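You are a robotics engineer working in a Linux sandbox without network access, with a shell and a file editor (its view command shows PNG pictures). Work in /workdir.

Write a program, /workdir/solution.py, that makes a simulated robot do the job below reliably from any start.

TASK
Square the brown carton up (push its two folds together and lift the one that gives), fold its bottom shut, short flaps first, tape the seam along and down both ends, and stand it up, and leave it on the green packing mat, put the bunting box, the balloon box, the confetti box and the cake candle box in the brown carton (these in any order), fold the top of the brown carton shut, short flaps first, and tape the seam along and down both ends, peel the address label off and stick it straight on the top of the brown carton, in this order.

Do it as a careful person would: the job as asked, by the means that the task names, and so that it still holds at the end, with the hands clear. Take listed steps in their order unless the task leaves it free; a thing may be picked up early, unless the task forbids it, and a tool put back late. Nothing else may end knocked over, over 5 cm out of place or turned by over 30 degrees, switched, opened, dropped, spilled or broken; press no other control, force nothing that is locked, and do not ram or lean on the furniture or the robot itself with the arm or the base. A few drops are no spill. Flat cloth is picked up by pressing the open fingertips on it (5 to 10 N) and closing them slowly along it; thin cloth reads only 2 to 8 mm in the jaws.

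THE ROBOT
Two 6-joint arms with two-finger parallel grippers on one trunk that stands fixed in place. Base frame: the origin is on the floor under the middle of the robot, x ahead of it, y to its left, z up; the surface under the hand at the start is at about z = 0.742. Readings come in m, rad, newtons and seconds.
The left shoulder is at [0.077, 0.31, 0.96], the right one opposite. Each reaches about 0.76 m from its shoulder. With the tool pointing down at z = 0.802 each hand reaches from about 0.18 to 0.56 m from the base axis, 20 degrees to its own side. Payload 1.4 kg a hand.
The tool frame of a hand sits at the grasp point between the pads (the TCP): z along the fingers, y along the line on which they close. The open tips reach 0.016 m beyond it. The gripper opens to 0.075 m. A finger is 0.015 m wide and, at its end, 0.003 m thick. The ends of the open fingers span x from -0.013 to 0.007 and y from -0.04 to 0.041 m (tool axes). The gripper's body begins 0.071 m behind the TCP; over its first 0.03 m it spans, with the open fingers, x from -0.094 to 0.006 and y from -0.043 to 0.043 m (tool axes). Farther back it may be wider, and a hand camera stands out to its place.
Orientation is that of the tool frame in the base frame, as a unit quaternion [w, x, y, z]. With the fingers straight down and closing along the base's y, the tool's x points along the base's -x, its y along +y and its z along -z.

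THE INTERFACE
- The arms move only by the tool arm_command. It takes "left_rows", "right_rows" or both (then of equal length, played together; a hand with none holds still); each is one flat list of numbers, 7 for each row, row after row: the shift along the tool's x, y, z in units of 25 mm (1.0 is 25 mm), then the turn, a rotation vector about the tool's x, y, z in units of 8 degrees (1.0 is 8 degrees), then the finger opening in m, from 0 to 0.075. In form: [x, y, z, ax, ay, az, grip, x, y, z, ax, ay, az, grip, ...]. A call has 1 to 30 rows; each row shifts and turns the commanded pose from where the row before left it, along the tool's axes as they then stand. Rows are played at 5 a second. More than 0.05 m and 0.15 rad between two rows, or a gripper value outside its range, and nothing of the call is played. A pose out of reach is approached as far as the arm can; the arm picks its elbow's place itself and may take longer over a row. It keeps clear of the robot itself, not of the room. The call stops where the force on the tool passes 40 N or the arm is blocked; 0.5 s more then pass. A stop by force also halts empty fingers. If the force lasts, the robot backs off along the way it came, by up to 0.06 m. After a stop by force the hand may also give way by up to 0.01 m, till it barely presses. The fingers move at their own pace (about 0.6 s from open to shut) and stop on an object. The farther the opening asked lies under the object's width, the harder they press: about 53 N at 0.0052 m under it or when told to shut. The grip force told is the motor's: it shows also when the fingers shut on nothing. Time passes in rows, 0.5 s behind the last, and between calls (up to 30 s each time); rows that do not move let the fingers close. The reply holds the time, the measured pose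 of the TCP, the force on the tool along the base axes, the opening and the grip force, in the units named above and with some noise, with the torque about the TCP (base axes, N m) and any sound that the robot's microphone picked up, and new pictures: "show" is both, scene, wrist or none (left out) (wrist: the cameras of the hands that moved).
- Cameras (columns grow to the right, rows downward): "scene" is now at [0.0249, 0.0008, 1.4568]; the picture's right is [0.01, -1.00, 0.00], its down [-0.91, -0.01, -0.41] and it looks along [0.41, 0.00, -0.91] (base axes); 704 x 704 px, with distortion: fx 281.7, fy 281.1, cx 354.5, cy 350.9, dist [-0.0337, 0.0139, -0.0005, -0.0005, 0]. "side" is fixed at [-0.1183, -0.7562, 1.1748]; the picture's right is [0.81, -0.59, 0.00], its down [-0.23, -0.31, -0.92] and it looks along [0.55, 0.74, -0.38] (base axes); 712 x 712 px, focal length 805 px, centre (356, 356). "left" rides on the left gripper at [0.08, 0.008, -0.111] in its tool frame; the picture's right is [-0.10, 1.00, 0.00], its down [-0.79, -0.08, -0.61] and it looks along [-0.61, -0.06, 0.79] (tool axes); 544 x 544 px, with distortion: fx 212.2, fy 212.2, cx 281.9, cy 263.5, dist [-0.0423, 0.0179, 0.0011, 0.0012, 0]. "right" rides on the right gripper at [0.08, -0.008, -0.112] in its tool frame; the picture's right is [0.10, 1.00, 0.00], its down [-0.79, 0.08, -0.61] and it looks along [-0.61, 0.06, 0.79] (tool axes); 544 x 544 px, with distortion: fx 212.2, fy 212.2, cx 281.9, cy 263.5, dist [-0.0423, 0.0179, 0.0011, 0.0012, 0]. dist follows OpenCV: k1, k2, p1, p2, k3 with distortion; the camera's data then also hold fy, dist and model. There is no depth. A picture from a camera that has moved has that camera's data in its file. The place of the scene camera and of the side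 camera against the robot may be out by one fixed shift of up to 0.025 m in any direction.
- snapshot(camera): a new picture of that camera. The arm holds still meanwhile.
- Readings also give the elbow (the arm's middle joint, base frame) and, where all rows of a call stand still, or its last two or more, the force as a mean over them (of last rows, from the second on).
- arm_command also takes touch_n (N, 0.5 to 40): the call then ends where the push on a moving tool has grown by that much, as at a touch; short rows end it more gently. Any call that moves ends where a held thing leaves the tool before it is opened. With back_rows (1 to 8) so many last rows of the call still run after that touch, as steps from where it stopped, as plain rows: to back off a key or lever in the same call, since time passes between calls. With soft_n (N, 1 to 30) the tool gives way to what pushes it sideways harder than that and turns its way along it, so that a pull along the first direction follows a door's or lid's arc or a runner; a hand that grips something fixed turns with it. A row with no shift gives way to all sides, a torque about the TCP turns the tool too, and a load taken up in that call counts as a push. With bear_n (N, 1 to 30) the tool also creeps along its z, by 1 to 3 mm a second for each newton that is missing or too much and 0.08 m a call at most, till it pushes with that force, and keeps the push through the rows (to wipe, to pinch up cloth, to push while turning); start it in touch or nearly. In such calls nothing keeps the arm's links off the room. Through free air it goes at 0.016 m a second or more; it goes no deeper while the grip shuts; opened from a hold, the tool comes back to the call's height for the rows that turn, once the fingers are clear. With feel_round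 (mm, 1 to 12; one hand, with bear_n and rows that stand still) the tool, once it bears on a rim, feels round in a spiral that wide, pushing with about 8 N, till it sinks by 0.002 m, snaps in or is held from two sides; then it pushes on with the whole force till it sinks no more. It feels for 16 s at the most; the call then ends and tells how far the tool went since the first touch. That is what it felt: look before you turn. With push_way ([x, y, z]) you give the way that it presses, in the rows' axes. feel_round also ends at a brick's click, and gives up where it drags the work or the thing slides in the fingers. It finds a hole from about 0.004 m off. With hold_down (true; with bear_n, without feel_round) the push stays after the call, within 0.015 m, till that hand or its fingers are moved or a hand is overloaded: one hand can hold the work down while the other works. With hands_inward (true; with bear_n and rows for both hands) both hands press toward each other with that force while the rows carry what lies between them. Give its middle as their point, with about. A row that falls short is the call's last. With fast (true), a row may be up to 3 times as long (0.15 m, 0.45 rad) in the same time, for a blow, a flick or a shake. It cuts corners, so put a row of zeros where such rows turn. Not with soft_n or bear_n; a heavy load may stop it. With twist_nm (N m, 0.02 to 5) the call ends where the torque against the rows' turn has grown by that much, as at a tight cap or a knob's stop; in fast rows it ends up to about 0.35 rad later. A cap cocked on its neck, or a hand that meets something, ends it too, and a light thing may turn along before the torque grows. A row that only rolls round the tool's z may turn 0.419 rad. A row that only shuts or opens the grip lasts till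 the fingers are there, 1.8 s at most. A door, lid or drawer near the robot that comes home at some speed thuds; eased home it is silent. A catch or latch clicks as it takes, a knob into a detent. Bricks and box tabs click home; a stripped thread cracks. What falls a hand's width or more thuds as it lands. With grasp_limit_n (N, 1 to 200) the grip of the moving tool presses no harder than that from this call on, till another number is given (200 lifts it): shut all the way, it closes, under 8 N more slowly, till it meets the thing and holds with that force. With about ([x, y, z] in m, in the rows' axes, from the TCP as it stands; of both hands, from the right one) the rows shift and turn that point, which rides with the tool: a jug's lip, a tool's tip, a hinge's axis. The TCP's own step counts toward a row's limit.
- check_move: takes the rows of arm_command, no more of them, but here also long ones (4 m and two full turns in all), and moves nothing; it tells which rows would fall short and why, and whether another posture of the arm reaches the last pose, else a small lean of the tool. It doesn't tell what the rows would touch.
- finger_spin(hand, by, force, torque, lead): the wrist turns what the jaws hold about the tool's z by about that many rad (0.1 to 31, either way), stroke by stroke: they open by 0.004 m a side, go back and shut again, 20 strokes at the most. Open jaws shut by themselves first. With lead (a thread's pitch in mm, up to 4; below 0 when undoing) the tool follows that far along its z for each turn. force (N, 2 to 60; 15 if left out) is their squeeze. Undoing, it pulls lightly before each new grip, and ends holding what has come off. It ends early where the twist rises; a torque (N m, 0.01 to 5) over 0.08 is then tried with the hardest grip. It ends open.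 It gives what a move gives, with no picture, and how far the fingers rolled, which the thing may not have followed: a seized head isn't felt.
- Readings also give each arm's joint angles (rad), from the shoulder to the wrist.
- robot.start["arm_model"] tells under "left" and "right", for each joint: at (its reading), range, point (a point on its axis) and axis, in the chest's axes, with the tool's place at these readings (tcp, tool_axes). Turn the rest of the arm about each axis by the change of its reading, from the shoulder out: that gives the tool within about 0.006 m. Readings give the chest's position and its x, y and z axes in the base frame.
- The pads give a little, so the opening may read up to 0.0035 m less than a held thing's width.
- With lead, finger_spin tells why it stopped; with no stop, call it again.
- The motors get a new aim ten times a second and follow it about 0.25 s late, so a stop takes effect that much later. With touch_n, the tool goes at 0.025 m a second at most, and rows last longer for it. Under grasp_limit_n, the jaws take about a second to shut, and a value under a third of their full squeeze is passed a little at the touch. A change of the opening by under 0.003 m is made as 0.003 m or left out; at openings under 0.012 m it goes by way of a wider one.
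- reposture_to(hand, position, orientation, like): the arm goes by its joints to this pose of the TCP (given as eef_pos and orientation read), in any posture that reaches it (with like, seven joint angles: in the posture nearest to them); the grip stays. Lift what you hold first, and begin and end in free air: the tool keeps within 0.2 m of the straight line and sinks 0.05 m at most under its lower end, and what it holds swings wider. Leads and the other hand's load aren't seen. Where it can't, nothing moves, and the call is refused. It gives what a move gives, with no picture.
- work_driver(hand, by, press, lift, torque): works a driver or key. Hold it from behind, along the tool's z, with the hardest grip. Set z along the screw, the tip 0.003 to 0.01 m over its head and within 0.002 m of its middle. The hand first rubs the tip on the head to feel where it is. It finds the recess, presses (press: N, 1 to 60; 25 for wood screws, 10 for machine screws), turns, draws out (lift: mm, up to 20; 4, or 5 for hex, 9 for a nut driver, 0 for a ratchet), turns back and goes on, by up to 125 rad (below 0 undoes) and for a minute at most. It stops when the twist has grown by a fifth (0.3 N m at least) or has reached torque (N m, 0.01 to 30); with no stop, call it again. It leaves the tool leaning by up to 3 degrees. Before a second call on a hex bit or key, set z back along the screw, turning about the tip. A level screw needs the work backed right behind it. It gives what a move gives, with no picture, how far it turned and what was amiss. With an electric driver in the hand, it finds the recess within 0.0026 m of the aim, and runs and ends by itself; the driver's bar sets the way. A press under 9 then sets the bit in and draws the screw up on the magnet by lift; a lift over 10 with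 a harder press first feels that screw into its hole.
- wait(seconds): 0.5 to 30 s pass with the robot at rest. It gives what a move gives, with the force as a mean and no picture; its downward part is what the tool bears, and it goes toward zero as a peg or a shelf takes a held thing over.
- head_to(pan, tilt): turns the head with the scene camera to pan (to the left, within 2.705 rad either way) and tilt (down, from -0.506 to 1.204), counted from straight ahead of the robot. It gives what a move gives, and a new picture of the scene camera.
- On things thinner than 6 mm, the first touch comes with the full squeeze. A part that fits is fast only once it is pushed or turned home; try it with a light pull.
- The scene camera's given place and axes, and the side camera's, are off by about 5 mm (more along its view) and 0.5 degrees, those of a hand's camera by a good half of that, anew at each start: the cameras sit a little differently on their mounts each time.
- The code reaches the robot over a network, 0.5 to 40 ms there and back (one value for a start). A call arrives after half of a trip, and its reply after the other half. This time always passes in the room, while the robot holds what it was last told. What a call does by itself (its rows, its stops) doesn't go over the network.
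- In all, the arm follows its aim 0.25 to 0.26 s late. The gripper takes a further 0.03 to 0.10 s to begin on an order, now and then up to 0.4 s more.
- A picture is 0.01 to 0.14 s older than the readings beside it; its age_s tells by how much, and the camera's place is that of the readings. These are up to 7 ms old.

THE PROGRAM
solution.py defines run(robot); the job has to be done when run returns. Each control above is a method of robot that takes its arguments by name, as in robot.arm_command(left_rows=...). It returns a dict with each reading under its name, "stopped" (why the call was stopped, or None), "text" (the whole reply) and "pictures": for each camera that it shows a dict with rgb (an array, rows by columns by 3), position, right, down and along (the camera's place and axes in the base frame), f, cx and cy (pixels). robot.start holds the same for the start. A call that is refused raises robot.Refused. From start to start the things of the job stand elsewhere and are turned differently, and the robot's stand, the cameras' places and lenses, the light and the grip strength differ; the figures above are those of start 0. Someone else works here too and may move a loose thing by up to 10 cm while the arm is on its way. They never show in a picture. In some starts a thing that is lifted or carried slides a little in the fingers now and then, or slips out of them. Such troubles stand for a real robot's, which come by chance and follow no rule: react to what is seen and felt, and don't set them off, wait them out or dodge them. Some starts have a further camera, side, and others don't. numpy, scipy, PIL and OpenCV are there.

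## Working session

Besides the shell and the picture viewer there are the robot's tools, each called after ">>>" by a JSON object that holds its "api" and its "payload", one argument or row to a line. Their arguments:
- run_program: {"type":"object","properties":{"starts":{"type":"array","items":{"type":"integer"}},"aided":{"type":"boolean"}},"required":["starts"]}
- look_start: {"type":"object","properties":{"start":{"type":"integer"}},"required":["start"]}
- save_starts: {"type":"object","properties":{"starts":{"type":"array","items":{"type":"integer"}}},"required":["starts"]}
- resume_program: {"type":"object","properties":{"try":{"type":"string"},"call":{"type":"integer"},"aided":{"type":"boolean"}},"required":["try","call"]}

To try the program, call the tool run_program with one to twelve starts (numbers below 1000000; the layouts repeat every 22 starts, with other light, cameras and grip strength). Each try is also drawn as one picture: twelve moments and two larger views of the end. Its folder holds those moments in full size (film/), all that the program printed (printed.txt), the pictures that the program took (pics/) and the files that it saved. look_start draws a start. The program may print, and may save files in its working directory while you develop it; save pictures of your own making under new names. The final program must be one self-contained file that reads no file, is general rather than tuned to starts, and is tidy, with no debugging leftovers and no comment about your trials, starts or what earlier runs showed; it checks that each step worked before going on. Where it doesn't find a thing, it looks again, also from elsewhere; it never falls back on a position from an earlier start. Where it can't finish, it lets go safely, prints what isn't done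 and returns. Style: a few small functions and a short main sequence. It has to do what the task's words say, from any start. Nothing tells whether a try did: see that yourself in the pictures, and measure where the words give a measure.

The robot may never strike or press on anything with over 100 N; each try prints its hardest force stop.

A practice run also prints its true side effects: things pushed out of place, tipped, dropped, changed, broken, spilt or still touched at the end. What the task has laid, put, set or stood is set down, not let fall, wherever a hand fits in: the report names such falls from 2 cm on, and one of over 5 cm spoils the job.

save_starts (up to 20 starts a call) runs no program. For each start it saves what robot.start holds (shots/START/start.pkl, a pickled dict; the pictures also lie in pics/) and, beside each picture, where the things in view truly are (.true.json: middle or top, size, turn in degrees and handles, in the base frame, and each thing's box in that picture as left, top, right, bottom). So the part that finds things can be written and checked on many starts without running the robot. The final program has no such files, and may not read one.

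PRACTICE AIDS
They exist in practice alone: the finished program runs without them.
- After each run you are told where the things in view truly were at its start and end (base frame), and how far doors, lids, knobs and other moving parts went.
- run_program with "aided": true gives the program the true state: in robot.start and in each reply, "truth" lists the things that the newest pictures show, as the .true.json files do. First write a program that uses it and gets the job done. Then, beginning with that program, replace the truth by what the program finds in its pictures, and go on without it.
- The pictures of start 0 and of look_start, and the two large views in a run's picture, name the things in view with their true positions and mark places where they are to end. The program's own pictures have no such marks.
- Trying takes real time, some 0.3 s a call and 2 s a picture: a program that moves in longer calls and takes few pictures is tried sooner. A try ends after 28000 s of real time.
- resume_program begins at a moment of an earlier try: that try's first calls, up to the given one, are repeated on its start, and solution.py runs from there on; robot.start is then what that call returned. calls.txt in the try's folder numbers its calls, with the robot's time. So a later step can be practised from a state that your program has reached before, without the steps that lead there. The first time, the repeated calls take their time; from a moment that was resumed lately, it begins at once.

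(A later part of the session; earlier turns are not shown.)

```bash
cd /workdir && cat src/m_job.py e41.py src/z_dev.py
```

```text
# ---------------------------------------------------------------- the job
# Each stage looks at the carton as last seen, does the one step that is due and returns the carton as it should then be.
# When nothing is left to do, it returns None.

def gun_rest(rig):
    """Where the gun lies between its uses, so that the right hand can take it for taping."""
    return lying_gun(V(np.clip(rig.mat[0] - 0.025, 0.47, 0.53), min(-0.38, rig.mat[1] - 0.33), TABLE_TOP + 0.025), -85 * DEG)


def gun_at(rig, goal, within, turn):
    gun = thing(rig, "gun")
    return np.linalg.norm(gun.p - goal.p) < within and abs(wrap(bearing(gun.R[:, 0]) - bearing(goal.R[:, 0]))) < turn


def thing(rig, name):
    if name not in rig.things:
        raise Failed(f"the {name} doesn't show")
    return rig.things[name]


def hand_for(rig, name):
    return rig.left if thing(rig, name).p[1] > rig.mat[1] else rig.right


def make_room(rig, carton):
    """Move the boxes out of the way of the carton and the gun."""
    low, high = min(rig.mat[1] - 0.31, -0.26), max(rig.mat[1] + 0.25, 0.24)
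    reserved = [Block(V(0.5, (low + high) / 2, TABLE_TOP), np.eye(3), V(0.4, (high - low) / 2, 0.04)), gun_rest(rig)]
    for name in sorted(set(BOXES) - set(rig.stowed), key=lambda name: -abs(thing(rig, name).p[1])):
        if not lies_well(rig, hand_for(rig, name), name, rig.things[name], reserved):
            return set_aside(rig, carton, hand_for(rig, name), name, reserved)
    return None


def square_up(rig, carton):
    if carton.skew > 68 * DEG:
        return None
    if carton.flaps["back", BOTTOM] > -15 * DEG:
        return raise_flap(rig, carton)
    y, angle = (0.075, 88 * DEG) if carton.skew < 23 * DEG else (-0.02, 143 * DEG)
    goal = carton.but(p=V(np.clip(rig.mat[0] - 0.04, 0.48, 0.52), rig.mat[1] + y, carton.p[2]), R=LYING)
    if carton.like(goal, 0.012, 4 * DEG):
        return fold_walls(rig, carton, angle)
    turn = rotvec(LYING @ carton.R.T)
    return shift(rig, carton, goal if np.linalg.norm(turn) < 55 * DEG else goal.placed(goal.middle, rot(turn / 2) @ carton.R))


def closing_place(rig, carton, end):
    """The carton standing with this end up, where both hands and the gun reach all round it."""
    if end == BOTTOM:
        x = np.clip(rig.mat[0] - 0.11, 0.465, 0.475)
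        middle = V(x, -0.055 - (x - 0.465), MAT_TOP + TALL / 2 + FLAP)
    else:
        x = np.clip(rig.mat[0] - 0.052, 0.46, 0.495)
        middle = V(x, np.clip(rig.mat[1] - 0.092, -0.05, 0.008 - 1.3 * max(x - 0.47, 0)), MAT_TOP + (TALL + BOARD) / 2)
    R = standing(105 * DEG, BOTTOM) if end == BOTTOM else rot(15 * DEG * Z) @ rot(np.pi * Y) @ standing(90 * DEG, BOTTOM)
    return carton.but(skew=90 * DEG).placed(middle, R).but(skew=carton.skew)


def close(rig, carton, end):
    """Fold this end shut, short flaps first, and tape it."""
    if carton.shut(end):
        return None
    if not gun_at(rig, gun_rest(rig), 0.02, 8 * DEG):
        return move_gun(rig, carton, gun_rest(rig))
    goal = closing_place(rig, carton, end)
    if abs(carton.R[2, 1]) < 0.5:
        return upend(rig, carton, goal)
    if not carton.like(goal, 0.007 if rig.troubled else 0.018):
        return slide(rig, carton, goal)
    for name, least, fold in ((carton.facing(-carton.seam), 50, fold_right), (carton.facing(carton.seam), 50, fold_left), (carton.near, 25, tuck)):
        if carton.flaps[name, end] < least * DEG:
            return fold(rig, carton)
    carton = fold_long(rig, carton)
    park(rig, rig.right, carton)
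    return tape(rig, see(rig, carton))


def loading_place(rig, carton):
    return carton.placed(V(np.clip(rig.mat[0] - 0.07, 0.445, 0.472), 0, MAT_TOP + (TALL + BOARD) / 2), rot(np.pi * Y) @ standing(90 * DEG, BOTTOM))


def stand_up(rig, carton):
    if carton.R[2, 1] > 0.5:
        return None
    if carton.R[2, 1] > -0.5:
        return upend(rig, carton, loading_place(rig, carton))
    return lay_over(rig, carton, carton.placed(V(*carton.middle[:2] + (0.04, 0.03), MAT_TOP + WIDE / 2 + BOARD),
                                               rot(np.pi / 2 * Y) @ standing(90 * DEG, BOTTOM)))


def fill(rig, carton):
    """Each hand lays its two boxes in the carton's other half, the first in the far row."""
    waiting = [name for name in BOXES if name not in rig.stowed]
    if not waiting:
        return None
    if not carton.like(loading_place(rig, carton), 0.007 if rig.troubled else 0.015, 5 * DEG):
        return slide(rig, carton, loading_place(rig, carton))
    hand = hand_for(rig, waiting[0])
    if rig.troubled and (moved := make_room(rig, carton)):
        return moved
    return stow(rig, carton, hand, waiting[0], 1 if len(waiting) % 2 == 0 else -1)


def label(rig, carton):
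    if rig.labelled:
        return None
    rig.labelled = True
    return put_label(rig, carton, label_on(thing(rig, "feeder")))


def put_gun_back(rig, carton):
    return None if gun_at(rig, rig.gun_home, 0.02, 10 * DEG) else move_gun(rig, carton, rig.gun_home)


STAGES = {"making room": (make_room, 9),
          "squaring the carton up": (square_up, 14),
          "closing and taping its bottom": (lambda rig, carton: close(rig, carton, BOTTOM), 14),
          "standing it up on the mat": (stand_up, 5),
          "putting the boxes in": (fill, 14),
          "closing and taping its top": (lambda rig, carton: close(rig, carton, TOP), 13),
          "sticking the label on": (label, 4),
          "putting the gun back": (put_gun_back, 4)}


def work(rig, stage, steps):
    """Do the stage step by step, looking after each what has come of it."""
    for _ in range(steps):
        step_log(rig, stage)  # DEV
        before = rig.carton
        try:
            expected, rig.troubled = stage(rig, before), False
        except Failed as trouble:
            print(f"{trouble}: looking again")
            say('!! trouble', trouble, [f.name for f in traceback.extract_tb(trouble.__traceback__)][1:])  # DEV
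            expected, rig.troubled = rig.carton, True
            withdraw(rig, expected)
        if expected is None:
            return
        for hand in rig.hands:
            park(rig, hand, expected)
        see(rig, expected, before)
    raise Failed("too many tries")
RESUME=None; UNTIL=99
SEES=[]; WRIST=[]; _print=print
def print(*a): say('PRINT',*a)
def errs(a,b):
    k=loose_flaps(b)
    return 'd %s yaw %.1f skew %.1f flaps %s'%(((a.middle-b.middle)*1000).round().astype(int),rotvec(a.R@b.R.T)[2]/DEG,(a.skew-b.skew)/DEG,[round((a.flaps[f]-b.flaps[f])/DEG) for f in k])
def pack(shot): return {**shot,'rgb':cv2.imencode('.png',shot['rgb'])[1]}
def seen_log(rig,view,votes,guess,before,fit):
    shot=rig.reply['pictures']['scene']; T=dict(rig.robot.now); m=misfit(view,votes,fit)
    if not T:
        if rig.side: rig.call('snapshot',camera='side')
        say('[%d] fit'%rig.robot.n,fit.middle,'%.0f'%(bearing(fit.seam)/DEG),'skew %.0f'%(fit.skew/DEG),[round(fit.flaps[f]/DEG) for f in loose_flaps(fit)],'misfit %.3f'%m,'| guess',errs(guess,fit)); return
    true=flatten(true_carton(rig,fit,('side',) if rig.side else (),'',T)); true=true.but(p=true.p+rig.off)
    SEES.append(dict(stage=rig.stage,n=rig.robot.n,shot=pack(shot),err=rig.head_error,balls=np.vstack([h.body(h.pose) for h in rig.hands]),guess=vars(guess),true=vars(true),before=vars(before or guess),
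        brown=np.packbits(rig.also_brown),mat=rig.mat,things={k:(b.p,b.R,b.half) for k,b in rig.things.items()},T=T,off=rig.off))
    say('     guess',errs(guess,true),'| fit',errs(fit,true),'misfit %.3f'%m)
def wrist_log(rig,hand,name,share):
    t=rig.robot.truth.get('red tape gun' if name=='gun' else name); b=rig.things[name]
    say('   wrist',name,'%.2f'%share,t and name in rig.robot.now and ((b.p-rig.off-t['centre'])*1000).round())
def step_log(rig,stage):
    rig.count+=1; checkpoint(rig,'%02d'%rig.count,k=rig.k)
def spy(name):
    f=globals()[name]
    def g(rig,*a,**k):
        say('>',name,*[x for x in a if isinstance(x,str)]); rig.stage=name; return f(rig,*a,**k)
    globals()[name]=g
for n in 'set_aside raise_flap shift fold_walls move_gun upend slide fold_right fold_left tuck fold_long tape lay_over stow put_label'.split(): spy(n)
def experiment(robot):
    if RESUME:
        rig,st=restore(robot,RESUME); k0=st['k']; rig.count-=1
    else:
        rig=fresh(robot); rig.side='side' in robot.start['pictures']; survey(rig); k0=0; T=rig.robot.truth; rig.off=np.zeros(3); rig.count=-1
        if T: rig.off=(rig.mat-T['green packing mat']['top'])*(1,1,0); say('frame off',rig.off,'side',rig.side)
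    try:
        for rig.k,(what,(stage,n)) in list(enumerate(STAGES.items()))[k0:UNTIL]: work(rig,stage,n)
        say('DONE'); _print('DONE')
    finally: pickle.dump(SEES,open('sees.pkl','wb'))


# ================================================================ dev harness
import pickle, os, sys, json, traceback, time
np.set_printoptions(precision=3, suppress=True, linewidth=170)
LOG = open('log.txt', 'w'); DRY = False; HOOK = None
def say(*a):
    LOG.write(" ".join(map(str,a))+"\n"); LOG.flush()
class Counted:
    def __init__(s, robot, n=0): s.r = robot; s.n = n; s.start = robot.start; s.truth = {}; s.note(robot.start)
    def note(s, r):
        s.now = {t['name']: t for t in r.get('truth', [])}
        s.truth.update(s.now)
    def __getattr__(s, name):
        f = getattr(s.r, name)
        def g(**k):
            r = f(**k); s.n += 1; s.note(r)
            if r.get('stopped'): say('   [%d] stop:' % s.n, str(r['stopped'])[:150])
            for line in r.get('text', '').split('\n'):
                if not line.startswith(('left_', 'right_', 'clock', 'chest', 'head', 'left joints', 'right joints', 'stopped in', 'stops so', 'taken')) and line: say('   [%d] text:' % s.n, line[:200])
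            return r
        return g
class Packer(pickle.Pickler):
    def persistent_id(s,o):
        return (type(o).__name__,o.__dict__) if globals().get(type(o).__name__) is type(o) and hasattr(o,'__dict__') else None
class Unpacker(pickle.Unpickler):
    def persistent_load(s,k):
        o=globals()[k[0]].__new__(globals()[k[0]]); o.__dict__.update(k[1]); return o
def checkpoint(rig, name, **state):
    robot, reply = rig.robot, rig.reply; rig.robot = rig.reply = None
    f=open(f'cp_{name}.pkl', 'wb'); Packer(f,4).dump(dict(n=robot.n, truth=robot.truth, rig={k: v for k, v in rig.__dict__.items() if k not in ('left', 'right', 'hands')}, hands=[h.__dict__ for h in rig.hands], state=state)); f.close()
    rig.robot, rig.reply = robot, reply; say('== cp', name, 'call', robot.n)
def restore(robot, path):
    d = Unpacker(open(path, 'rb')).load(); c = Counted(robot, d['n']); c.truth = {**d['truth'], **c.truth}
    rig = Rig.__new__(Rig); rig.things={}; rig.__dict__.update(d['rig']); rig.robot, rig.reply = c, robot.start
    rig.hands = [Hand.__new__(Hand) for _ in range(2)]
    for h, s in zip(rig.hands, d['hands']): h.trim=np.zeros(3); h.hold(); h.__dict__.update(s)
    rig.left, rig.right = rig.hands
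    globals()['RIG'] = rig
    return rig, d['state']
TELL=False
def tell(rig, tag='', cams=None, names=None, T=None):
    if cams is None and not TELL: return
    T = dict(T or {})
    if cams is None: cams=('side',) if rig.side else ('scene',)
    for c in cams:
        rig.call('snapshot', camera=c); T.update(rig.robot.now)
    out = []
    for n, t in T.items():
        if 'now' in t: out.append(n[13:].replace(' flap', '').replace('bottom', 'B').replace('top', 'T') + '=%.0f' % t['now'])
        elif n in (names or ('brown carton',)): out.append('%s %s y%s t%s' % (n, t.get('centre'), t.get('yaw'), t.get('tilt')))
    out = [o.replace('brown carton','C').replace('front ','f').replace('back ','b').replace('left ','l').replace('right ','r') for o in out if not o.endswith(('=0','=-0')) and not o.startswith('back wall')]
    say('[%d]' % rig.robot.n, *([tag, 'L', rig.left.pose[0], rig.left.force.round(0), 'R', rig.right.pose[0], rig.right.force.round(0)] if tag else []), ' '.join(sorted(out)))
    return T
def run(robot):
    try: experiment(robot)
    except Exception: say(traceback.format_exc()); _print('EXC')
def tip(p,Rm,g=0.0): return (p-Rm[:,2]*TIP,Rm,g)
def flat(T):
    c=T['brown carton']; C=V(*c['centre'][:2],0.742); a=c['yaw']*DEG; u=V(np.cos(a),np.sin(a),0); return C,u,np.cross(Z,u)
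def stiff(rig,h):
    q0=joints_for(h.side,*h.aim)[0]; q1=joints_for(h.side,*h.reading)[0]; p,_,P,A=chain(h.side,q1); J=np.vstack([np.cross(A,p-P).T,A.T])
    say('     ',h.side,'dq',q1-q0,'tau',(J.T@np.r_[h.force,rig.reply[h.side+'_wrist_torque']]).round(2))
def chk(h,pose,tag=''):
    b=balls(h.side,pose[:2],pose[2] if len(pose)>2 else 0); say('   chk',tag,h.side,'room %.2f plinth %.3f table %.3f'%(h.room(pose[:2]),PLINTH.clearance(b),TABLE.clearance(b[4:])))
def fresh(robot):
    rig=Rig(Counted(robot)); globals()['RIG']=rig; return rig
def low(p,Rm,g=0.075):
    "pose that puts the lower finger's tip at p"
    up=Rm[:,1]*np.sign(Rm[2,1]); return (p-Rm[:,2]*TIP+up*(g/2+0.0015),Rm,g)
def campose(at, target, up):
    "tool pose that puts the hand camera at `at`, with `target` in the free upper part of the picture; `up`: where tool x points"
    d=unit(target-at); R=frame(d,up)@rot(Y*12*DEG); return at-R@CAMERA,R
def merit(h,pose,blocks=()):
    b=balls(h.side,pose[:2],pose[2] if len(pose)>2 else 0)
    return min(h.room(pose[:2])*0.1,PLINTH.clearance(b),TABLE.clearance(b[4:]),*[k.clearance(b) for k in blocks])
def bestview(h,at,target,other=None,blocks=()):
    d=unit(target-at); e=unit(np.cross(d,V(0.3,0.2,1))); out=[]
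    ob=balls(other.side,other.pose,other.opening) if other else None
    for a in np.arange(0,360,15)*DEG:
        for t in (-5,0,5):
            R=frame(d,rot(d*a)@e)@rot(Y*t*DEG); pose=(at-R@CAMERA,R,0.075); m=merit(h,pose,blocks)
            if other:
                b=balls(h.side,pose[:2],0.075); m=min(m,(np.linalg.norm(b[:,None,:3]-ob[None,:,:3],axis=2)-b[:,None,3]-ob[None,:,3]).min())
            out.append((m,pose))
    m,pose=max(out,key=lambda o:o[0]); say('   view merit %.3f'%m,pose[0]); return pose if m>0.005 else None
def truth_blocks(T,gun=None):
    out=[]
    for n,t in T.items():
        if n.endswith(' box') or n in ('label feeder','red tape gun'): out.append(Block(t['centre'],rot(Z*t['yaw']*DEG),V(*t['size'])/2))
    if gun and 'red tape gun' not in T: out.append(Block(V(gun[0],gun[1],0.769),rot(Z*gun[2]*DEG),V(0.307,0.125,0.058)/2))
    return out
def angles(T): return {n[13:].replace(' flap','').replace('bottom','B').replace('top','T'):t['now'] for n,t in T.items() if 'now' in t}
def true_carton(rig,guess=None,cams=('side','scene'),tag='see',T=None):
    if DRY: return guess
    T=tell(rig,tag,cams,None,T); old=rig.robot.truth; c=guess.but() if guess else None
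    if c is None:
        C,u,v=flat(old); c=Carton(C+BOARD*Z,np.column_stack([u,v,Z]))
    for n,t in T.items():
        w=n.split()
        if 'now' not in t: continue
        if w[3]=='wall': c.skew=(180-t['now'] if w[2]=='back' else t['now'])*DEG
        else: c.flaps[w[2],1 if w[3]=='top' else -1]=t['now']*DEG
    def res(x):
        k=c.but(p=c.p+x[:3],R=rot(x[3:])@c.R); out=[]
        for n,t in T.items():
            w=n.split()
            if n=='brown carton': out+=[*(k.wall('front').p-t['centre'])]
            elif 'now' in t: out+=[*((k.wall(w[2]) if w[3]=='wall' else k.flap(w[2],1 if w[3]=='top' else -1)).p-t['centre'])]
        return np.r_[out,x*1e-4]
    f=least_squares(res,np.zeros(6)); x=f.x
    if abs(f.fun).max()>0.002: say('   true_carton misfit %.4f'%abs(f.fun).max())
    return c.but(p=c.p+x[:3],R=rot(x[3:])@c.R)
def flatten(c):
    "the same carton with its axes snapped to the level"
    k=np.argmax(abs(c.R[2])); n=c.R[:,k]*np.sign(c.R[2,k]); ax=np.cross(n,Z)
    return c.placed(c.middle,rot(ax)@c.R)
def why(hand,path,blocks,other=None):
    out=[]
    for n,pose in enumerate(path):
        q,r=joints_for(hand.side,*pose[:2]); m=np.minimum(q-LOW,HIGH-q); out.append((0.15*r if r>=0.03 else r-1,n,'reach' if r<m.min()-1e-9 else 'J%d'%(m.argmin()+1)))
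        if r<0.03: continue
        b=hand.body(pose)
        for k,blk,bb,e in [('plinth',PLINTH,b,0),('table',TABLE,b[10:],0.004)]+[('blk%d'%i,x,b,0) for i,x in enumerate(blocks)]:
            cl=[blk.clearance(x[None]) for x in bb]; out.append((min(cl)+e,n,'%s/ball%d'%(k,np.argmin(cl)+len(b)-len(bb))))
        if other is not None: out.append((apart(b,other[min(n,len(other)-1)]),n,'other'))
    seen=set(); res=[]
    for v,n,k in sorted(out):
        if k.split('/')[0] not in seen and len(res)<3 and v<0.03: seen.add(k.split('/')[0]); res.append('%s@%d %.3f'%(k,n,v))
    return ', '.join(res)

_move=Rig.move; STEP=0
def move(rig,paths,**o):
    n=max(len(p) for p in paths.values())
    if not STEP or n<8 or DRY: return _move(rig,paths,**o)
    for k in range(0,n,STEP):
        r=_move(rig,{h:p[k:k+STEP] for h,p in paths.items() if p[k:k+STEP]},**o); tell(rig,'step%d'%k)
        if r: return r
Rig.move=move
```

>>> {"api": "run_program", "payload": {
  "starts": [7,18,10,15],
  "aided": true
}}

```text
start 7: the program ran to its end; ended at 713 s after 308 calls; force stops 0; side effects: none; picture: runs/072_start7/film.png
truly, at the start (base frame, m): brown carton middle [0.454, 0.11, 0.744], turned -88.0 degrees; green packing mat top [0.435, 0.05, 0.742], turned -90.0 degrees; bunting box middle [0.458, 0.515, 0.755], turned 44.0 degrees; brown carton inside top [0.41, 0.109, 0.82], turned -88.0 degrees; balloon box middle [0.323, -0.36, 0.758], turned -169.0 degrees; confetti box middle [0.325, -0.263, 0.757], turned -109.0 degrees; cake candle box middle [0.379, 0.318, 0.751], turned 25.0 degrees; address label middle [0.562, 0.345, 0.816], turned -98.0 degrees; brown carton back bottom flap middle [0.37, -0.042, 0.753], turned to 0.0 degrees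 (shut 90.0, open 0.0); brown carton left bottom flap middle [0.369, 0.138, 0.75], turned to 0.0 degrees (shut 90.0, open 0.0); brown carton right bottom flap middle [0.374, -0.072, 0.746], turned to -0.0 degrees (shut 90.0, open 0.0); brown carton front bottom flap middle [0.366, 0.107, 0.744], turned to 0.0 degrees (shut 90.0, open 0.0); brown carton left wall middle [0.454, 0.14, 0.75], turned to 2.0 degrees (shut 90.0, open 0.0); brown carton back wall middle [0.459, -0.04, 0.753], turned to 178.0 degrees (shut 90.0, open 0.0); brown carton left top flap middle [0.539, 0.142, 0.75], turned to 0.0 degrees (shut 90.0, open 0.0); label feeder middle [0.588, 0.341, 0.777], turned -98.0 degrees
truly, at the end (base frame, m): brown carton middle [0.346, 0.001, 0.868], turned -115.0 degrees; green packing mat top [0.435, 0.05, 0.742], turned -90.0 degrees; bunting box middle [0.458, 0.515, 0.755], turned 44.0 degrees; brown carton inside top [0.415, -0.032, 0.913], turned -115.0 degrees; balloon box middle [0.323, -0.36, 0.758], turned -169.0 degrees; confetti box middle [0.325, -0.477, 0.757], turned -89.0 degrees; cake candle box middle [0.385, 0.349, 0.751], turned 90.0 degrees; address label middle [0.562, 0.345, 0.816], turned -98.0 degrees; red tape gun middle [0.469, -0.43, 0.769], turned -84.0 degrees; brown carton right wall middle [0.369, -0.13, 0.868], turned to 88.7 degrees (shut 90.0, open 0.0)
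truly, parts that move: brown carton back bottom flap turns from 90 (shut) to 0 (open) degrees: 0 at the start, -66.2 to 90.3 on the way, 90.3 at the end; brown carton left bottom flap turns from 90 (shut) to 0 (open) degrees: 0 at the start, 0 to 127 on the way, 90 at the end; brown carton right bottom flap turns from 90 (shut) to 0 (open) degrees: -0 at the start, -0 to 126.2 on the way, 90 at the end; brown carton front bottom flap turns from 90 (shut) to 0 (open) degrees: 0 at the start, 0 to 90.3 on the way, 90.3 at the end; brown carton left wall turns from 90 (shut) to 0 (open) degrees: 2 at the start, 2 to 91.3 on the way, 88.7 at the end; brown carton back wall turns from 90 (shut) to 0 (open) degrees: 178 at the start, 45 to 178 on the way, 91.3 at the end; brown carton left top flap turns from 90 (shut) to 0 (open) degrees: 0 at the start, 0 to 0 on the way, -0 at the end; brown carton front top flap turns from 90 (shut) to 0 (open) degrees: 0 at the start, -2.5 to 2.8 on the way, 0.2 at the end
EXC

start 18: the program ran to its end; ended at 1298 s after 573 calls; force stops 6, the hardest at 44 N; side effects: none; picture: runs/072_start18/film.png
truly, at the start (base frame, m): brown carton middle [0.413, -0.004, 0.744], turned -1.0 degrees; green packing mat top [0.435, 0.0, 0.742], turned -90.0 degrees; bunting box middle [0.44, 0.447, 0.755], turned 96.0 degrees; brown carton inside top [0.413, -0.049, 0.82], turned -1.0 degrees; balloon box middle [0.337, -0.312, 0.758], turned 85.0 degrees; confetti box middle [0.334, -0.422, 0.757], turned -65.0 degrees; cake candle box middle [0.357, 0.327, 0.751], turned 117.0 degrees; address label middle [0.569, 0.35, 0.816], turned -94.0 degrees; brown carton left bottom flap middle [0.382, -0.088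, 0.75], turned to 0.0 degrees (shut 90.0, open 0.0); brown carton front bottom flap middle [0.412, -0.093, 0.744], turned to 0.0 degrees (shut 90.0, open 0.0); brown carton left wall middle [0.383, -0.004, 0.75], turned to 2.0 degrees (shut 90.0, open 0.0); brown carton left top flap middle [0.384, 0.081, 0.75], turned to 0.0 degrees (shut 90.0, open 0.0); brown carton front top flap middle [0.415, 0.085, 0.744], turned to 0.0 degrees (shut 90.0, open 0.0); brown carton back bottom flap middle [0.562, -0.095, 0.753], turned to 0.0 degrees (shut 90.0, open 0.0); brown carton back wall middle [0.563, -0.006, 0.753], turned to 178.0 degrees (shut 90.0, open 0.0); red tape gun middle [0.573, -0.387, 0.769], turned 29.0 degrees
truly, at the end (base frame, m): brown carton middle [0.545, -0.064, 0.794], turned -77.0 degrees; green packing mat top [0.435, 0.0, 0.742], turned -90.0 degrees; bunting box middle [0.466, -0.141, 0.764], turned 14.0 degrees; balloon box middle [0.486, -0.023, 0.767], turned -166.0 degrees; cake candle box middle [0.521, -0.132, 0.76], turned 16.0 degrees; address label middle [0.569, 0.35, 0.816], turned -94.0 degrees; red tape gun middle [0.48, -0.427, 0.769], turned -84.0 degrees
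truly, parts that move: brown carton left bottom flap turns from 90 (shut) to 0 (open) degrees: 0 at the start, 0 to 128.6 on the way, 89.9 at the end; brown carton front bottom flap turns from 90 (shut) to 0 (open) degrees: 0 at the start, -1.4 to 90.3 on the way, 90 at the end; brown carton left wall turns from 90 (shut) to 0 (open) degrees: 2 at the start, 2 to 89.6 on the way, 87.8 at the end; brown carton left top flap turns from 90 (shut) to 0 (open) degrees: 0 at the start, 0 to 2.5 on the way, 1.4 at the end; brown carton front top flap turns from 90 (shut) to 0 (open) degrees: 0 at the start, -19.8 to 1.5 on the way, -4.3 at the end; brown carton back bottom flap turns from 90 (shut) to 0 (open) degrees: 0 at the start, -65.5 to 90.3 on the way, 90 at the end; brown carton back wall turns from 90 (shut) to 0 (open) degrees: 178 at the start, 45 to 178 on the way, 92.2 at the end; brown carton back top flap turns from 90 (shut) to 0 (open) degrees: 0 at the start, 0 to 11.3 on the way, 3.9 at the end
EXC

start 10: the program ran to its end; ended at 454 s after 226 calls; force stops 1, the hardest at 46 N; side effects: none; picture: runs/072_start10/film.png
truly, at the start (base frame, m): brown carton middle [0.518, 0.038, 0.744], turned -82.0 degrees; green packing mat top [0.535, -0.05, 0.742], turned -90.0 degrees; bunting box middle [0.46, 0.352, 0.755], turned 47.0 degrees; brown carton inside top [0.474, 0.032, 0.82], turned -82.0 degrees; balloon box middle [0.463, -0.307, 0.758], turned 100.0 degrees; confetti box middle [0.439, -0.454, 0.757], turned -80.0 degrees; cake candle box middle [0.507, 0.235, 0.751], turned -103.0 degrees; address label middle [0.737, 0.248, 0.816], turned -54.0 degrees; brown carton back bottom flap middle [0.452, -0.123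, 0.753], turned to 0.0 degrees (shut 90.0, open 0.0); brown carton right bottom flap middle [0.46, -0.152, 0.746], turned to -0.0 degrees (shut 90.0, open 0.0); brown carton front bottom flap middle [0.43, 0.025, 0.744], turned to 0.0 degrees (shut 90.0, open 0.0); brown carton left bottom flap middle [0.429, 0.056, 0.75], turned to 0.0 degrees (shut 90.0, open 0.0); brown carton back wall middle [0.54, -0.11, 0.753], turned to 178.0 degrees (shut 90.0, open 0.0); brown carton right wall middle [0.544, -0.14, 0.746], turned to 2.0 degrees (shut 90.0, open 0.0); brown carton left wall middle [0.513, 0.068, 0.75], turned to 2.0 degrees (shut 90.0, open 0.0); brown carton back top flap middle [0.628, -0.097, 0.753], turned to 0.0 degrees (shut 90.0, open 0.0)
truly, at the end (base frame, m): brown carton middle [0.537, 0.037, 0.744], turned -75.0 degrees; green packing mat top [0.535, -0.05, 0.742], turned -90.0 degrees; bunting box middle [0.46, 0.352, 0.755], turned 47.0 degrees; brown carton inside top [0.494, 0.026, 0.82], turned -75.0 degrees; balloon box middle [0.42, -0.576, 0.758], turned 90.0 degrees; confetti box middle [0.424, -0.474, 0.757], turned -91.0 degrees; cake candle box middle [0.582, 0.279, 0.751], turned -90.0 degrees; address label middle [0.737, 0.248, 0.816], turned -54.0 degrees
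truly, parts that move: brown carton back bottom flap turns from 90 (shut) to 0 (open) degrees: 0 at the start, -47.4 to 0 on the way, -19.3 at the end; brown carton right bottom flap turns from 90 (shut) to 0 (open) degrees: -0 at the start, -0.1 to 0.1 on the way, 0.1 at the end; brown carton front bottom flap turns from 90 (shut) to 0 (open) degrees: 0 at the start, 0 to 0.2 on the way, 0.2 at the end; brown carton left bottom flap turns from 90 (shut) to 0 (open) degrees: 0 at the start, 0 to 0.2 on the way, 0.2 at the end; brown carton back wall turns from 90 (shut) to 0 (open) degrees: 178 at the start, 178 to 178 on the way, 178 at the end; brown carton right wall turns from 90 (shut) to 0 (open) degrees: 2 at the start, 2 to 2 on the way, 2 at the end; brown carton left wall turns from 90 (shut) to 0 (open) degrees: 2 at the start, 2 to 2 on the way, 2 at the end; brown carton back top flap turns from 90 (shut) to 0 (open) degrees: 0 at the start, -0.9 to 0 on the way, -0.9 at the end
EXC

start 15: the program ran to its end; ended at 586 s after 271 calls; force stops 0; side effects: post gun is still touched; picture: runs/072_start15/film.png
truly, at the start (base frame, m): brown carton middle [0.512, 0.117, 0.744], turned -122.0 degrees; green packing mat top [0.485, 0.05, 0.742], turned -90.0 degrees; bunting box middle [0.383, 0.353, 0.755], turned -53.0 degrees; brown carton inside top [0.474, 0.141, 0.82], turned -122.0 degrees; balloon box middle [0.394, -0.222, 0.758], turned -117.0 degrees; confetti box middle [0.405, -0.345, 0.757], turned 170.0 degrees; cake candle box middle [0.509, 0.333, 0.751], turned -150.0 degrees; address label middle [0.698, 0.32, 0.816], turned -67.0 degrees; brown carton right bottom flap middle [0.344, 0.01, 0.746],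 turned to -0.0 degrees (shut 90.0, open 0.0); brown carton back bottom flap middle [0.357, 0.038, 0.753], turned to 0.0 degrees (shut 90.0, open 0.0); brown carton right wall middle [0.416, -0.035, 0.746], turned to 2.0 degrees (shut 90.0, open 0.0); brown carton back wall middle [0.432, -0.01, 0.753], turned to 178.0 degrees (shut 90.0, open 0.0); brown carton left bottom flap middle [0.456, 0.188, 0.75], turned to 0.0 degrees (shut 90.0, open 0.0); brown carton back top flap middle [0.507, -0.057, 0.753], turned to 0.0 degrees (shut 90.0, open 0.0); brown carton front bottom flap middle [0.437, 0.165, 0.744], turned to 0.0 degrees (shut 90.0, open 0.0); brown carton left wall middle [0.528, 0.143, 0.75], turned to 2.0 degrees (shut 90.0, open 0.0)
truly, at the end (base frame, m): brown carton middle [0.393, -0.074, 0.868], turned -75.0 degrees; green packing mat top [0.485, 0.05, 0.742], turned -90.0 degrees; bunting box middle [0.373, 0.352, 0.755], turned -89.0 degrees; brown carton inside top [0.467, -0.054, 0.913], turned -75.0 degrees; balloon box middle [0.393, -0.45, 0.758], turned -90.0 degrees; confetti box middle [0.393, -0.35, 0.757], turned 90.0 degrees; cake candle box middle [0.513, 0.35, 0.751], turned -90.0 degrees; address label middle [0.698, 0.32, 0.816], turned -67.0 degrees; red tape gun middle [0.418, 0.148, 1.032], turned -76.0 degrees; brown carton left bottom flap middle [0.449, 0.009, 0.915], turned to 90.0 degrees (shut 90.0, open 0.0); brown carton left wall middle [0.441, 0.046, 0.868], turned to 87.4 degrees (shut 90.0, open 0.0); brown carton front bottom flap middle [0.43, -0.064, 0.919], turned to 90.3 degrees (shut 90.0, open 0.0); brown carton back bottom flap middle [0.506, -0.05, 0.919], turned to 90.3 degrees (shut 90.0, open 0.0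); brown carton left top flap middle [0.441, 0.046, 0.784], turned to -0.0 degrees (shut 90.0, open 0.0); brown carton back wall middle [0.543, -0.04, 0.868], turned to 92.6 degrees (shut 90.0, open 0.0); brown carton right bottom flap middle [0.487, -0.123, 0.915], turned to 90.0 degrees (shut 90.0, open 0.0)
truly, parts that move: brown carton right bottom flap turns from 90 (shut) to 0 (open) degrees: -0 at the start, -0 to 126.4 on the way, 90 at the end; brown carton back bottom flap turns from 90 (shut) to 0 (open) degrees: 0 at the start, -65.8 to 90.3 on the way, 90.3 at the end; brown carton right wall turns from 90 (shut) to 0 (open) degrees: 2 at the start, 2 to 135 on the way, 87.4 at the end; brown carton back wall turns from 90 (shut) to 0 (open) degrees: 178 at the start, 45 to 178 on the way, 92.6 at the end; brown carton left bottom flap turns from 90 (shut) to 0 (open) degrees: 0 at the start, 0 to 132.2 on the way, 90 at the end; brown carton back top flap turns from 90 (shut) to 0 (open) degrees: 0 at the start, 0 to 2.1 on the way, 1.6 at the end; brown carton front bottom flap turns from 90 (shut) to 0 (open) degrees: 0 at the start, -1.5 to 90.3 on the way, 90.3 at the end; brown carton left wall turns from 90 (shut) to 0 (open) degrees: 2 at the start, 2 to 88.9 on the way, 87.4 at the end
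EXC
```

```bash
cd /workdir && cat lg.sh && ./lg.sh 072 7 | cut -c1-220
```

```text
#!/bin/bash
# lg.sh run start [from-pattern]: the log of a try
d=$(ls -d /workdir/runs/$1*_start$2/); grep -v '^    \(return\|raise\|\^\|~\)\|^  *\^\|^  *~' $d/log.txt | sed -n "/${3:-.}/,\$p" | sed 's/  */ /g' | cut -c1-${4:-230}
frame off [0.003 0.003 0. ] side True
== cp 00 call 27
> set_aside cake candle box
 wrist cake candle box 0.96 [1. 1. 0.]
 refind cake candle box False (np.float64(0.8813200048175357), array([0.389, 0.352, 0.751]))
[42] C [0.454, 0.11, 0.744] y-88.0 t0
 guess d [4 0 0] yaw 0.8 skew 0.0 flaps [5] | fit d [1 0 0] yaw -0.0 skew 0.0 flaps [0] misfit 0.002
== cp 01 call 42
> set_aside confetti box
 wrist confetti box 0.93 [-0. -1. 0.]
 refind confetti box False (np.float64(0.8946076385649827), array([ 0.329, -0.475, 0.757]))
[57] C [0.454, 0.11, 0.744] y-88.0 t0
 guess d [1 0 0] yaw 0.0 skew 0.0 flaps [0] | fit d [1 0 0] yaw 0.0 skew 0.0 flaps [0] misfit 0.002
== cp 02 call 57
== cp 03 call 57
> raise_flap
 confirm 0.001
[70] C [0.455, 0.11, 0.744] y-88.0 t0
 guess d [-1 0 0] yaw -0.9 skew 0.0 flaps [-3] | fit d [3 0 0] yaw -0.0 skew 0.0 flaps [0] misfit 0.004
== cp 04 call 70
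> shift
 confirm 0.008
[80] C [0.474, 0.124, 0.744] y-90.0 t0
 guess d [3 1 0] yaw 0.0 skew 0.0 flaps [-1] | fit d [2 1 0] yaw 0.0 skew 0.0 flaps [0] misfit 0.003
== cp 05 call 80
> fold_walls
[93] C [0.467, 0.135, 0.744] y-85.0 t0
 guess d [ 4 -11 -1] yaw -4.7 skew -1.1 flaps [1] | fit d [0 0 0] yaw -0.9 skew 0.0 flaps [0] misfit 0.004
== cp 06 call 93
> shift
 confirm 0.002
[103] C [0.479, 0.03, 0.744] y-89.0 t0
 guess d [-3 1 1] yaw -0.7 skew 1.0 flaps [-2] | fit d [2 0 0] yaw 0.0 skew 0.0 flaps [0] misfit 0.007
== cp 07 call 103
> fold_walls
[116] C [0.489, 0.037, 0.744] y-89.0 t0
 guess d [-9 1 1] yaw -1.3 skew 6.6 flaps [0] | fit d [ 2 -2 0] yaw -0.0 skew 0.0 flaps [0] misfit 0.006
== cp 08 call 116
== cp 09 call 116
> move_gun
 wrist gun 0.69 False
 refind gun (np.float64(0.6892318741800966), array([ 0.491, -0.423, 0.769])) (np.float64(0.8657050545142123), array([ 0.485, -0.426, 0.769]))
[132] C [0.489, 0.037, 0.744] y-89.0 t0
 guess d [ 2 -2 0] yaw 0.3 skew 0.3 flaps [0] | fit d [ 1 -1 0] yaw 0.0 skew 0.0 flaps [0] misfit 0.005
== cp 10 call 132
> upend
 choose right -2.037 [ 0.123 0.989 -0.082] [-0.874 0.147 0.462] J4@12 -2.037, J5@0 0.018
 confirm 0.005
[143] C [0.4, -0.074, 0.868] y-70.0 t90
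 guess d [-12 -4 0] yaw -5.1 skew 5.1 flaps [-1, -1, 1, 0] | fit d [1 0 0] yaw -0.0 skew 0.0 flaps [0, 0, 0, 0] misfit 0.006
== cp 11 call 143
> fold_right
 confirm 0.006
 choose right -0.005 [ 0.14 0.807 -0.574] [-0.098 -0.565 -0.819] blk7/ball8@10 -0.005
[163] C [0.403, -0.073, 0.868] y-70.0 t90
 guess d [ 3 -24 0] yaw 0.1 skew -17.9 flaps [-2, 7, 1, -2] | fit d [-1 0 0] yaw -0.0 skew 0.0 flaps [0, 0, 0, 0] misfit 0.004
== cp 12 call 163
> fold_left
[176] C [0.403, -0.076, 0.868] y-68.0 t90
 guess d [-1 4 0] yaw -1.8 skew 2.7 flaps [1, -7, 2, 6] | fit d [-1 0 0] yaw -0.0 skew 0.0 flaps [0, 0, 0, 0] misfit 0.003
== cp 13 call 176
> slide
 choose right -1.230 [-0.241 0.521 -0.819] [-0.285 0.768 0.573] J4@0 -1.230
 confirm 0.002
[186] C [0.389, -0.076, 0.868] y-74.0 t90
 guess d [-1 -1 0] yaw -0.8 skew 0.8 flaps [-1, 0, 0, 1] | fit d [0 1 0] yaw -0.0 skew 0.0 flaps [0, 0, 0, 0] misfit 0.003
== cp 14 call 186
> tuck
 confirm 0.004
[205] C [0.388, -0.076, 0.868] y-75.0 t90
 guess d [1 1 0] yaw 0.9 skew -0.9 flaps [2, -13, -2, -21] | fit d [0 0 0] yaw -0.0 skew 0.0 flaps [0, 0, 0, 0] misfit 0.004
== cp 15 call 205
> fold_long
 refind feeder (np.float64(0.6122714649386716), array([0.59 , 0.343, 0.777])) (np.float64(0.7518422016854619), array([0.589, 0.278, 0.777]))
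[214] C [0.387, -0.076, 0.868] y-75.0 t90 bB=90 fB=90 fT=3 lB=90 lwall=89 rB=90
 guess d [1 2 0] yaw -0.3 skew 1.2 flaps [0, 0] | fit d [1 1 0] yaw -0.5 skew 1.2 flaps [1, -2] misfit 0.002
> tape
 wrist gun 0.84 False
 [227] text: heard: rip, rip, rip
 [228] text: heard: rip, rip
 [231] text: heard: rip, rip, rip, rip
 [234] text: heard: rip, rip
 [237] text: heard: snap
 refind gun (np.float64(0.6496741063314956), array([ 0.485, -0.426, 0.769])) (np.float64(0.8744604665448843), array([ 0.476, -0.427, 0.769]))
 refind feeder (np.float64(0.40201784181793265), array([0.589, 0.278, 0.777])) (np.float64(0.8546840124690677), array([0.591, 0.343, 0.777]))
[248] C [0.389, -0.076, 0.868] y-75.0 t90
 guess d [-2 0 0] yaw 0.3 skew 0.0 flaps [16, 0, 2, 0] | fit d [1 1 0] yaw -0.0 skew 0.0 flaps [0, 0, 0, 0] misfit 0.004
== cp 16 call 248
> fold_long
 refind feeder (np.float64(0.6374265637599354), array([0.591, 0.343, 0.777])) (np.float64(0.774229781771502), array([0.594, 0.294, 0.777]))
[257] C [0.387, -0.076, 0.868] y-75.0 t90 bB=90 fB=90 lB=90 lwall=89 rB=90
 guess d [3 2 0] yaw -1.0 skew 1.3 flaps [0, 0] | fit d [1 0 0] yaw -1.0 skew 1.3 flaps [-5, -2] misfit 0.005
> tape
 wrist gun 0.84 False
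 [268] text: heard: rip, rip
 [269] text: heard: rip, rip
 [272] text: heard: rip, rip, rip, rip
 [275] text: heard: rip, rip
 [278] text: heard: snap
 refind gun (np.float64(0.6882170930683875), array([ 0.476, -0.427, 0.769])) (np.float64(0.8753100093905757), array([ 0.469, -0.428, 0.769]))
 refind feeder (np.float64(0.5053263758730127), array([0.594, 0.294, 0.777])) (np.float64(0.8549773574162131), array([0.591, 0.343, 0.777]))
[288] C [0.39, -0.076, 0.868] y-75.0 t90
 guess d [-2 0 0] yaw 0.3 skew 0.0 flaps [2, 1] | fit d [0 1 0] yaw -0.0 skew 0.0 flaps [0, 0] misfit 0.004
== cp 17 call 288
== cp 18 call 288
> lay_over
[300] C [0.346, 0.001, 0.868] y-115.0 t90 rwall=89
 guess d [138 16 13] yaw -6.2 skew 1.3 flaps [18] | fit d [ 90 -10 13] yaw -32.3 skew 1.3 flaps [0] misfit 0.011
== cp 19 call 300
> upend
 choose left -0.981 [ 0.095 -0.958 -0.269] [-0.902 -0.197 0.385] reach@12 -0.981, J6@11 0.016
 choose right -1.090 [ 0.815 0.513 -0.269] [-0.398 0.833 0.385] J6@7 -1.090, reach@12 -0.981, J3@0 -0.975
PRINT neither hand has room: looking again
!! trouble neither hand has room ['stand_up', 'g', 'upend', 'take_flap', 'choose_hand']
[302] C [0.346, 0.001, 0.868] y-115.0 t90 rwall=89
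 guess d [ 90 -10 13] yaw -32.3 skew 1.3 flaps [1] | fit d [ 89 -10 13] yaw -32.3 skew 1.3 flaps [0] misfit 0.013
== cp 20 call 302
> upend
 choose left -0.995 [ 0.094 -0.958 -0.269] [-0.902 -0.197 0.385] J6@11 -0.995, reach@12 -0.986
 choose right -1.093 [ 0.815 0.513 -0.269] [-0.397 0.833 0.385] J6@7 -1.093, reach@12 -0.997, J3@0 -0.976
PRINT neither hand has room: looking again
!! trouble neither hand has room ['stand_up', 'g', 'upend', 'take_flap', 'choose_hand']
[304] C [0.346, 0.001, 0.868] y-115.0 t90 rwall=89
 guess d [ 90 -10 13] yaw -32.3 skew 1.3 flaps [0] | fit d [ 90 -10 13] yaw -32.3 skew 1.3 flaps [0] misfit 0.011
== cp 21 call 304
> upend
 choose left -0.986 [ 0.095 -0.958 -0.269] [-0.902 -0.197 0.385] reach@12 -0.986, J6@11 0.016
 choose right -1.091 [ 0.815 0.513 -0.269] [-0.397 0.833 0.385] J6@7 -1.091, reach@12 -0.986, J3@0 -0.976
PRINT neither hand has room: looking again
!! trouble neither hand has room ['stand_up', 'g', 'upend', 'take_flap', 'choose_hand']
[306] C [0.346, 0.001, 0.868] y-115.0 t90 rwall=89
 guess d [ 90 -10 13] yaw -32.3 skew 1.3 flaps [0] | fit d [ 90 -10 13] yaw -32.3 skew 1.3 flaps [0] misfit 0.013
== cp 22 call 306
> upend
 choose left -0.995 [ 0.094 -0.958 -0.269] [-0.902 -0.196 0.385] J6@10 -0.995, reach@12 -0.986
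 choose right -1.093 [ 0.816 0.512 -0.269] [-0.397 0.834 0.385] J6@7 -1.093, reach@12 -0.996, J3@0 -0.975
PRINT neither hand has room: looking again
!! trouble neither hand has room ['stand_up', 'g', 'upend', 'take_flap', 'choose_hand']
[308] C [0.346, 0.001, 0.868] y-115.0 t90 rwall=89
 guess d [ 90 -10 13] yaw -32.3 skew 1.3 flaps [0] | fit d [ 90 -10 13] yaw -32.3 skew 1.3 flaps [0] misfit 0.014
Traceback (most recent call last):
 File "solution.py", line 1906, in run
 try: experiment(robot)
 File "solution.py", line 2024, in experiment
 for rig.k,(what,(stage,n)) in list(enumerate(STAGES.items()))[k0:UNTIL]: work(rig,stage,n)
 File "solution.py", line 1850, in work
<run_path>.Failed: too many tries
```

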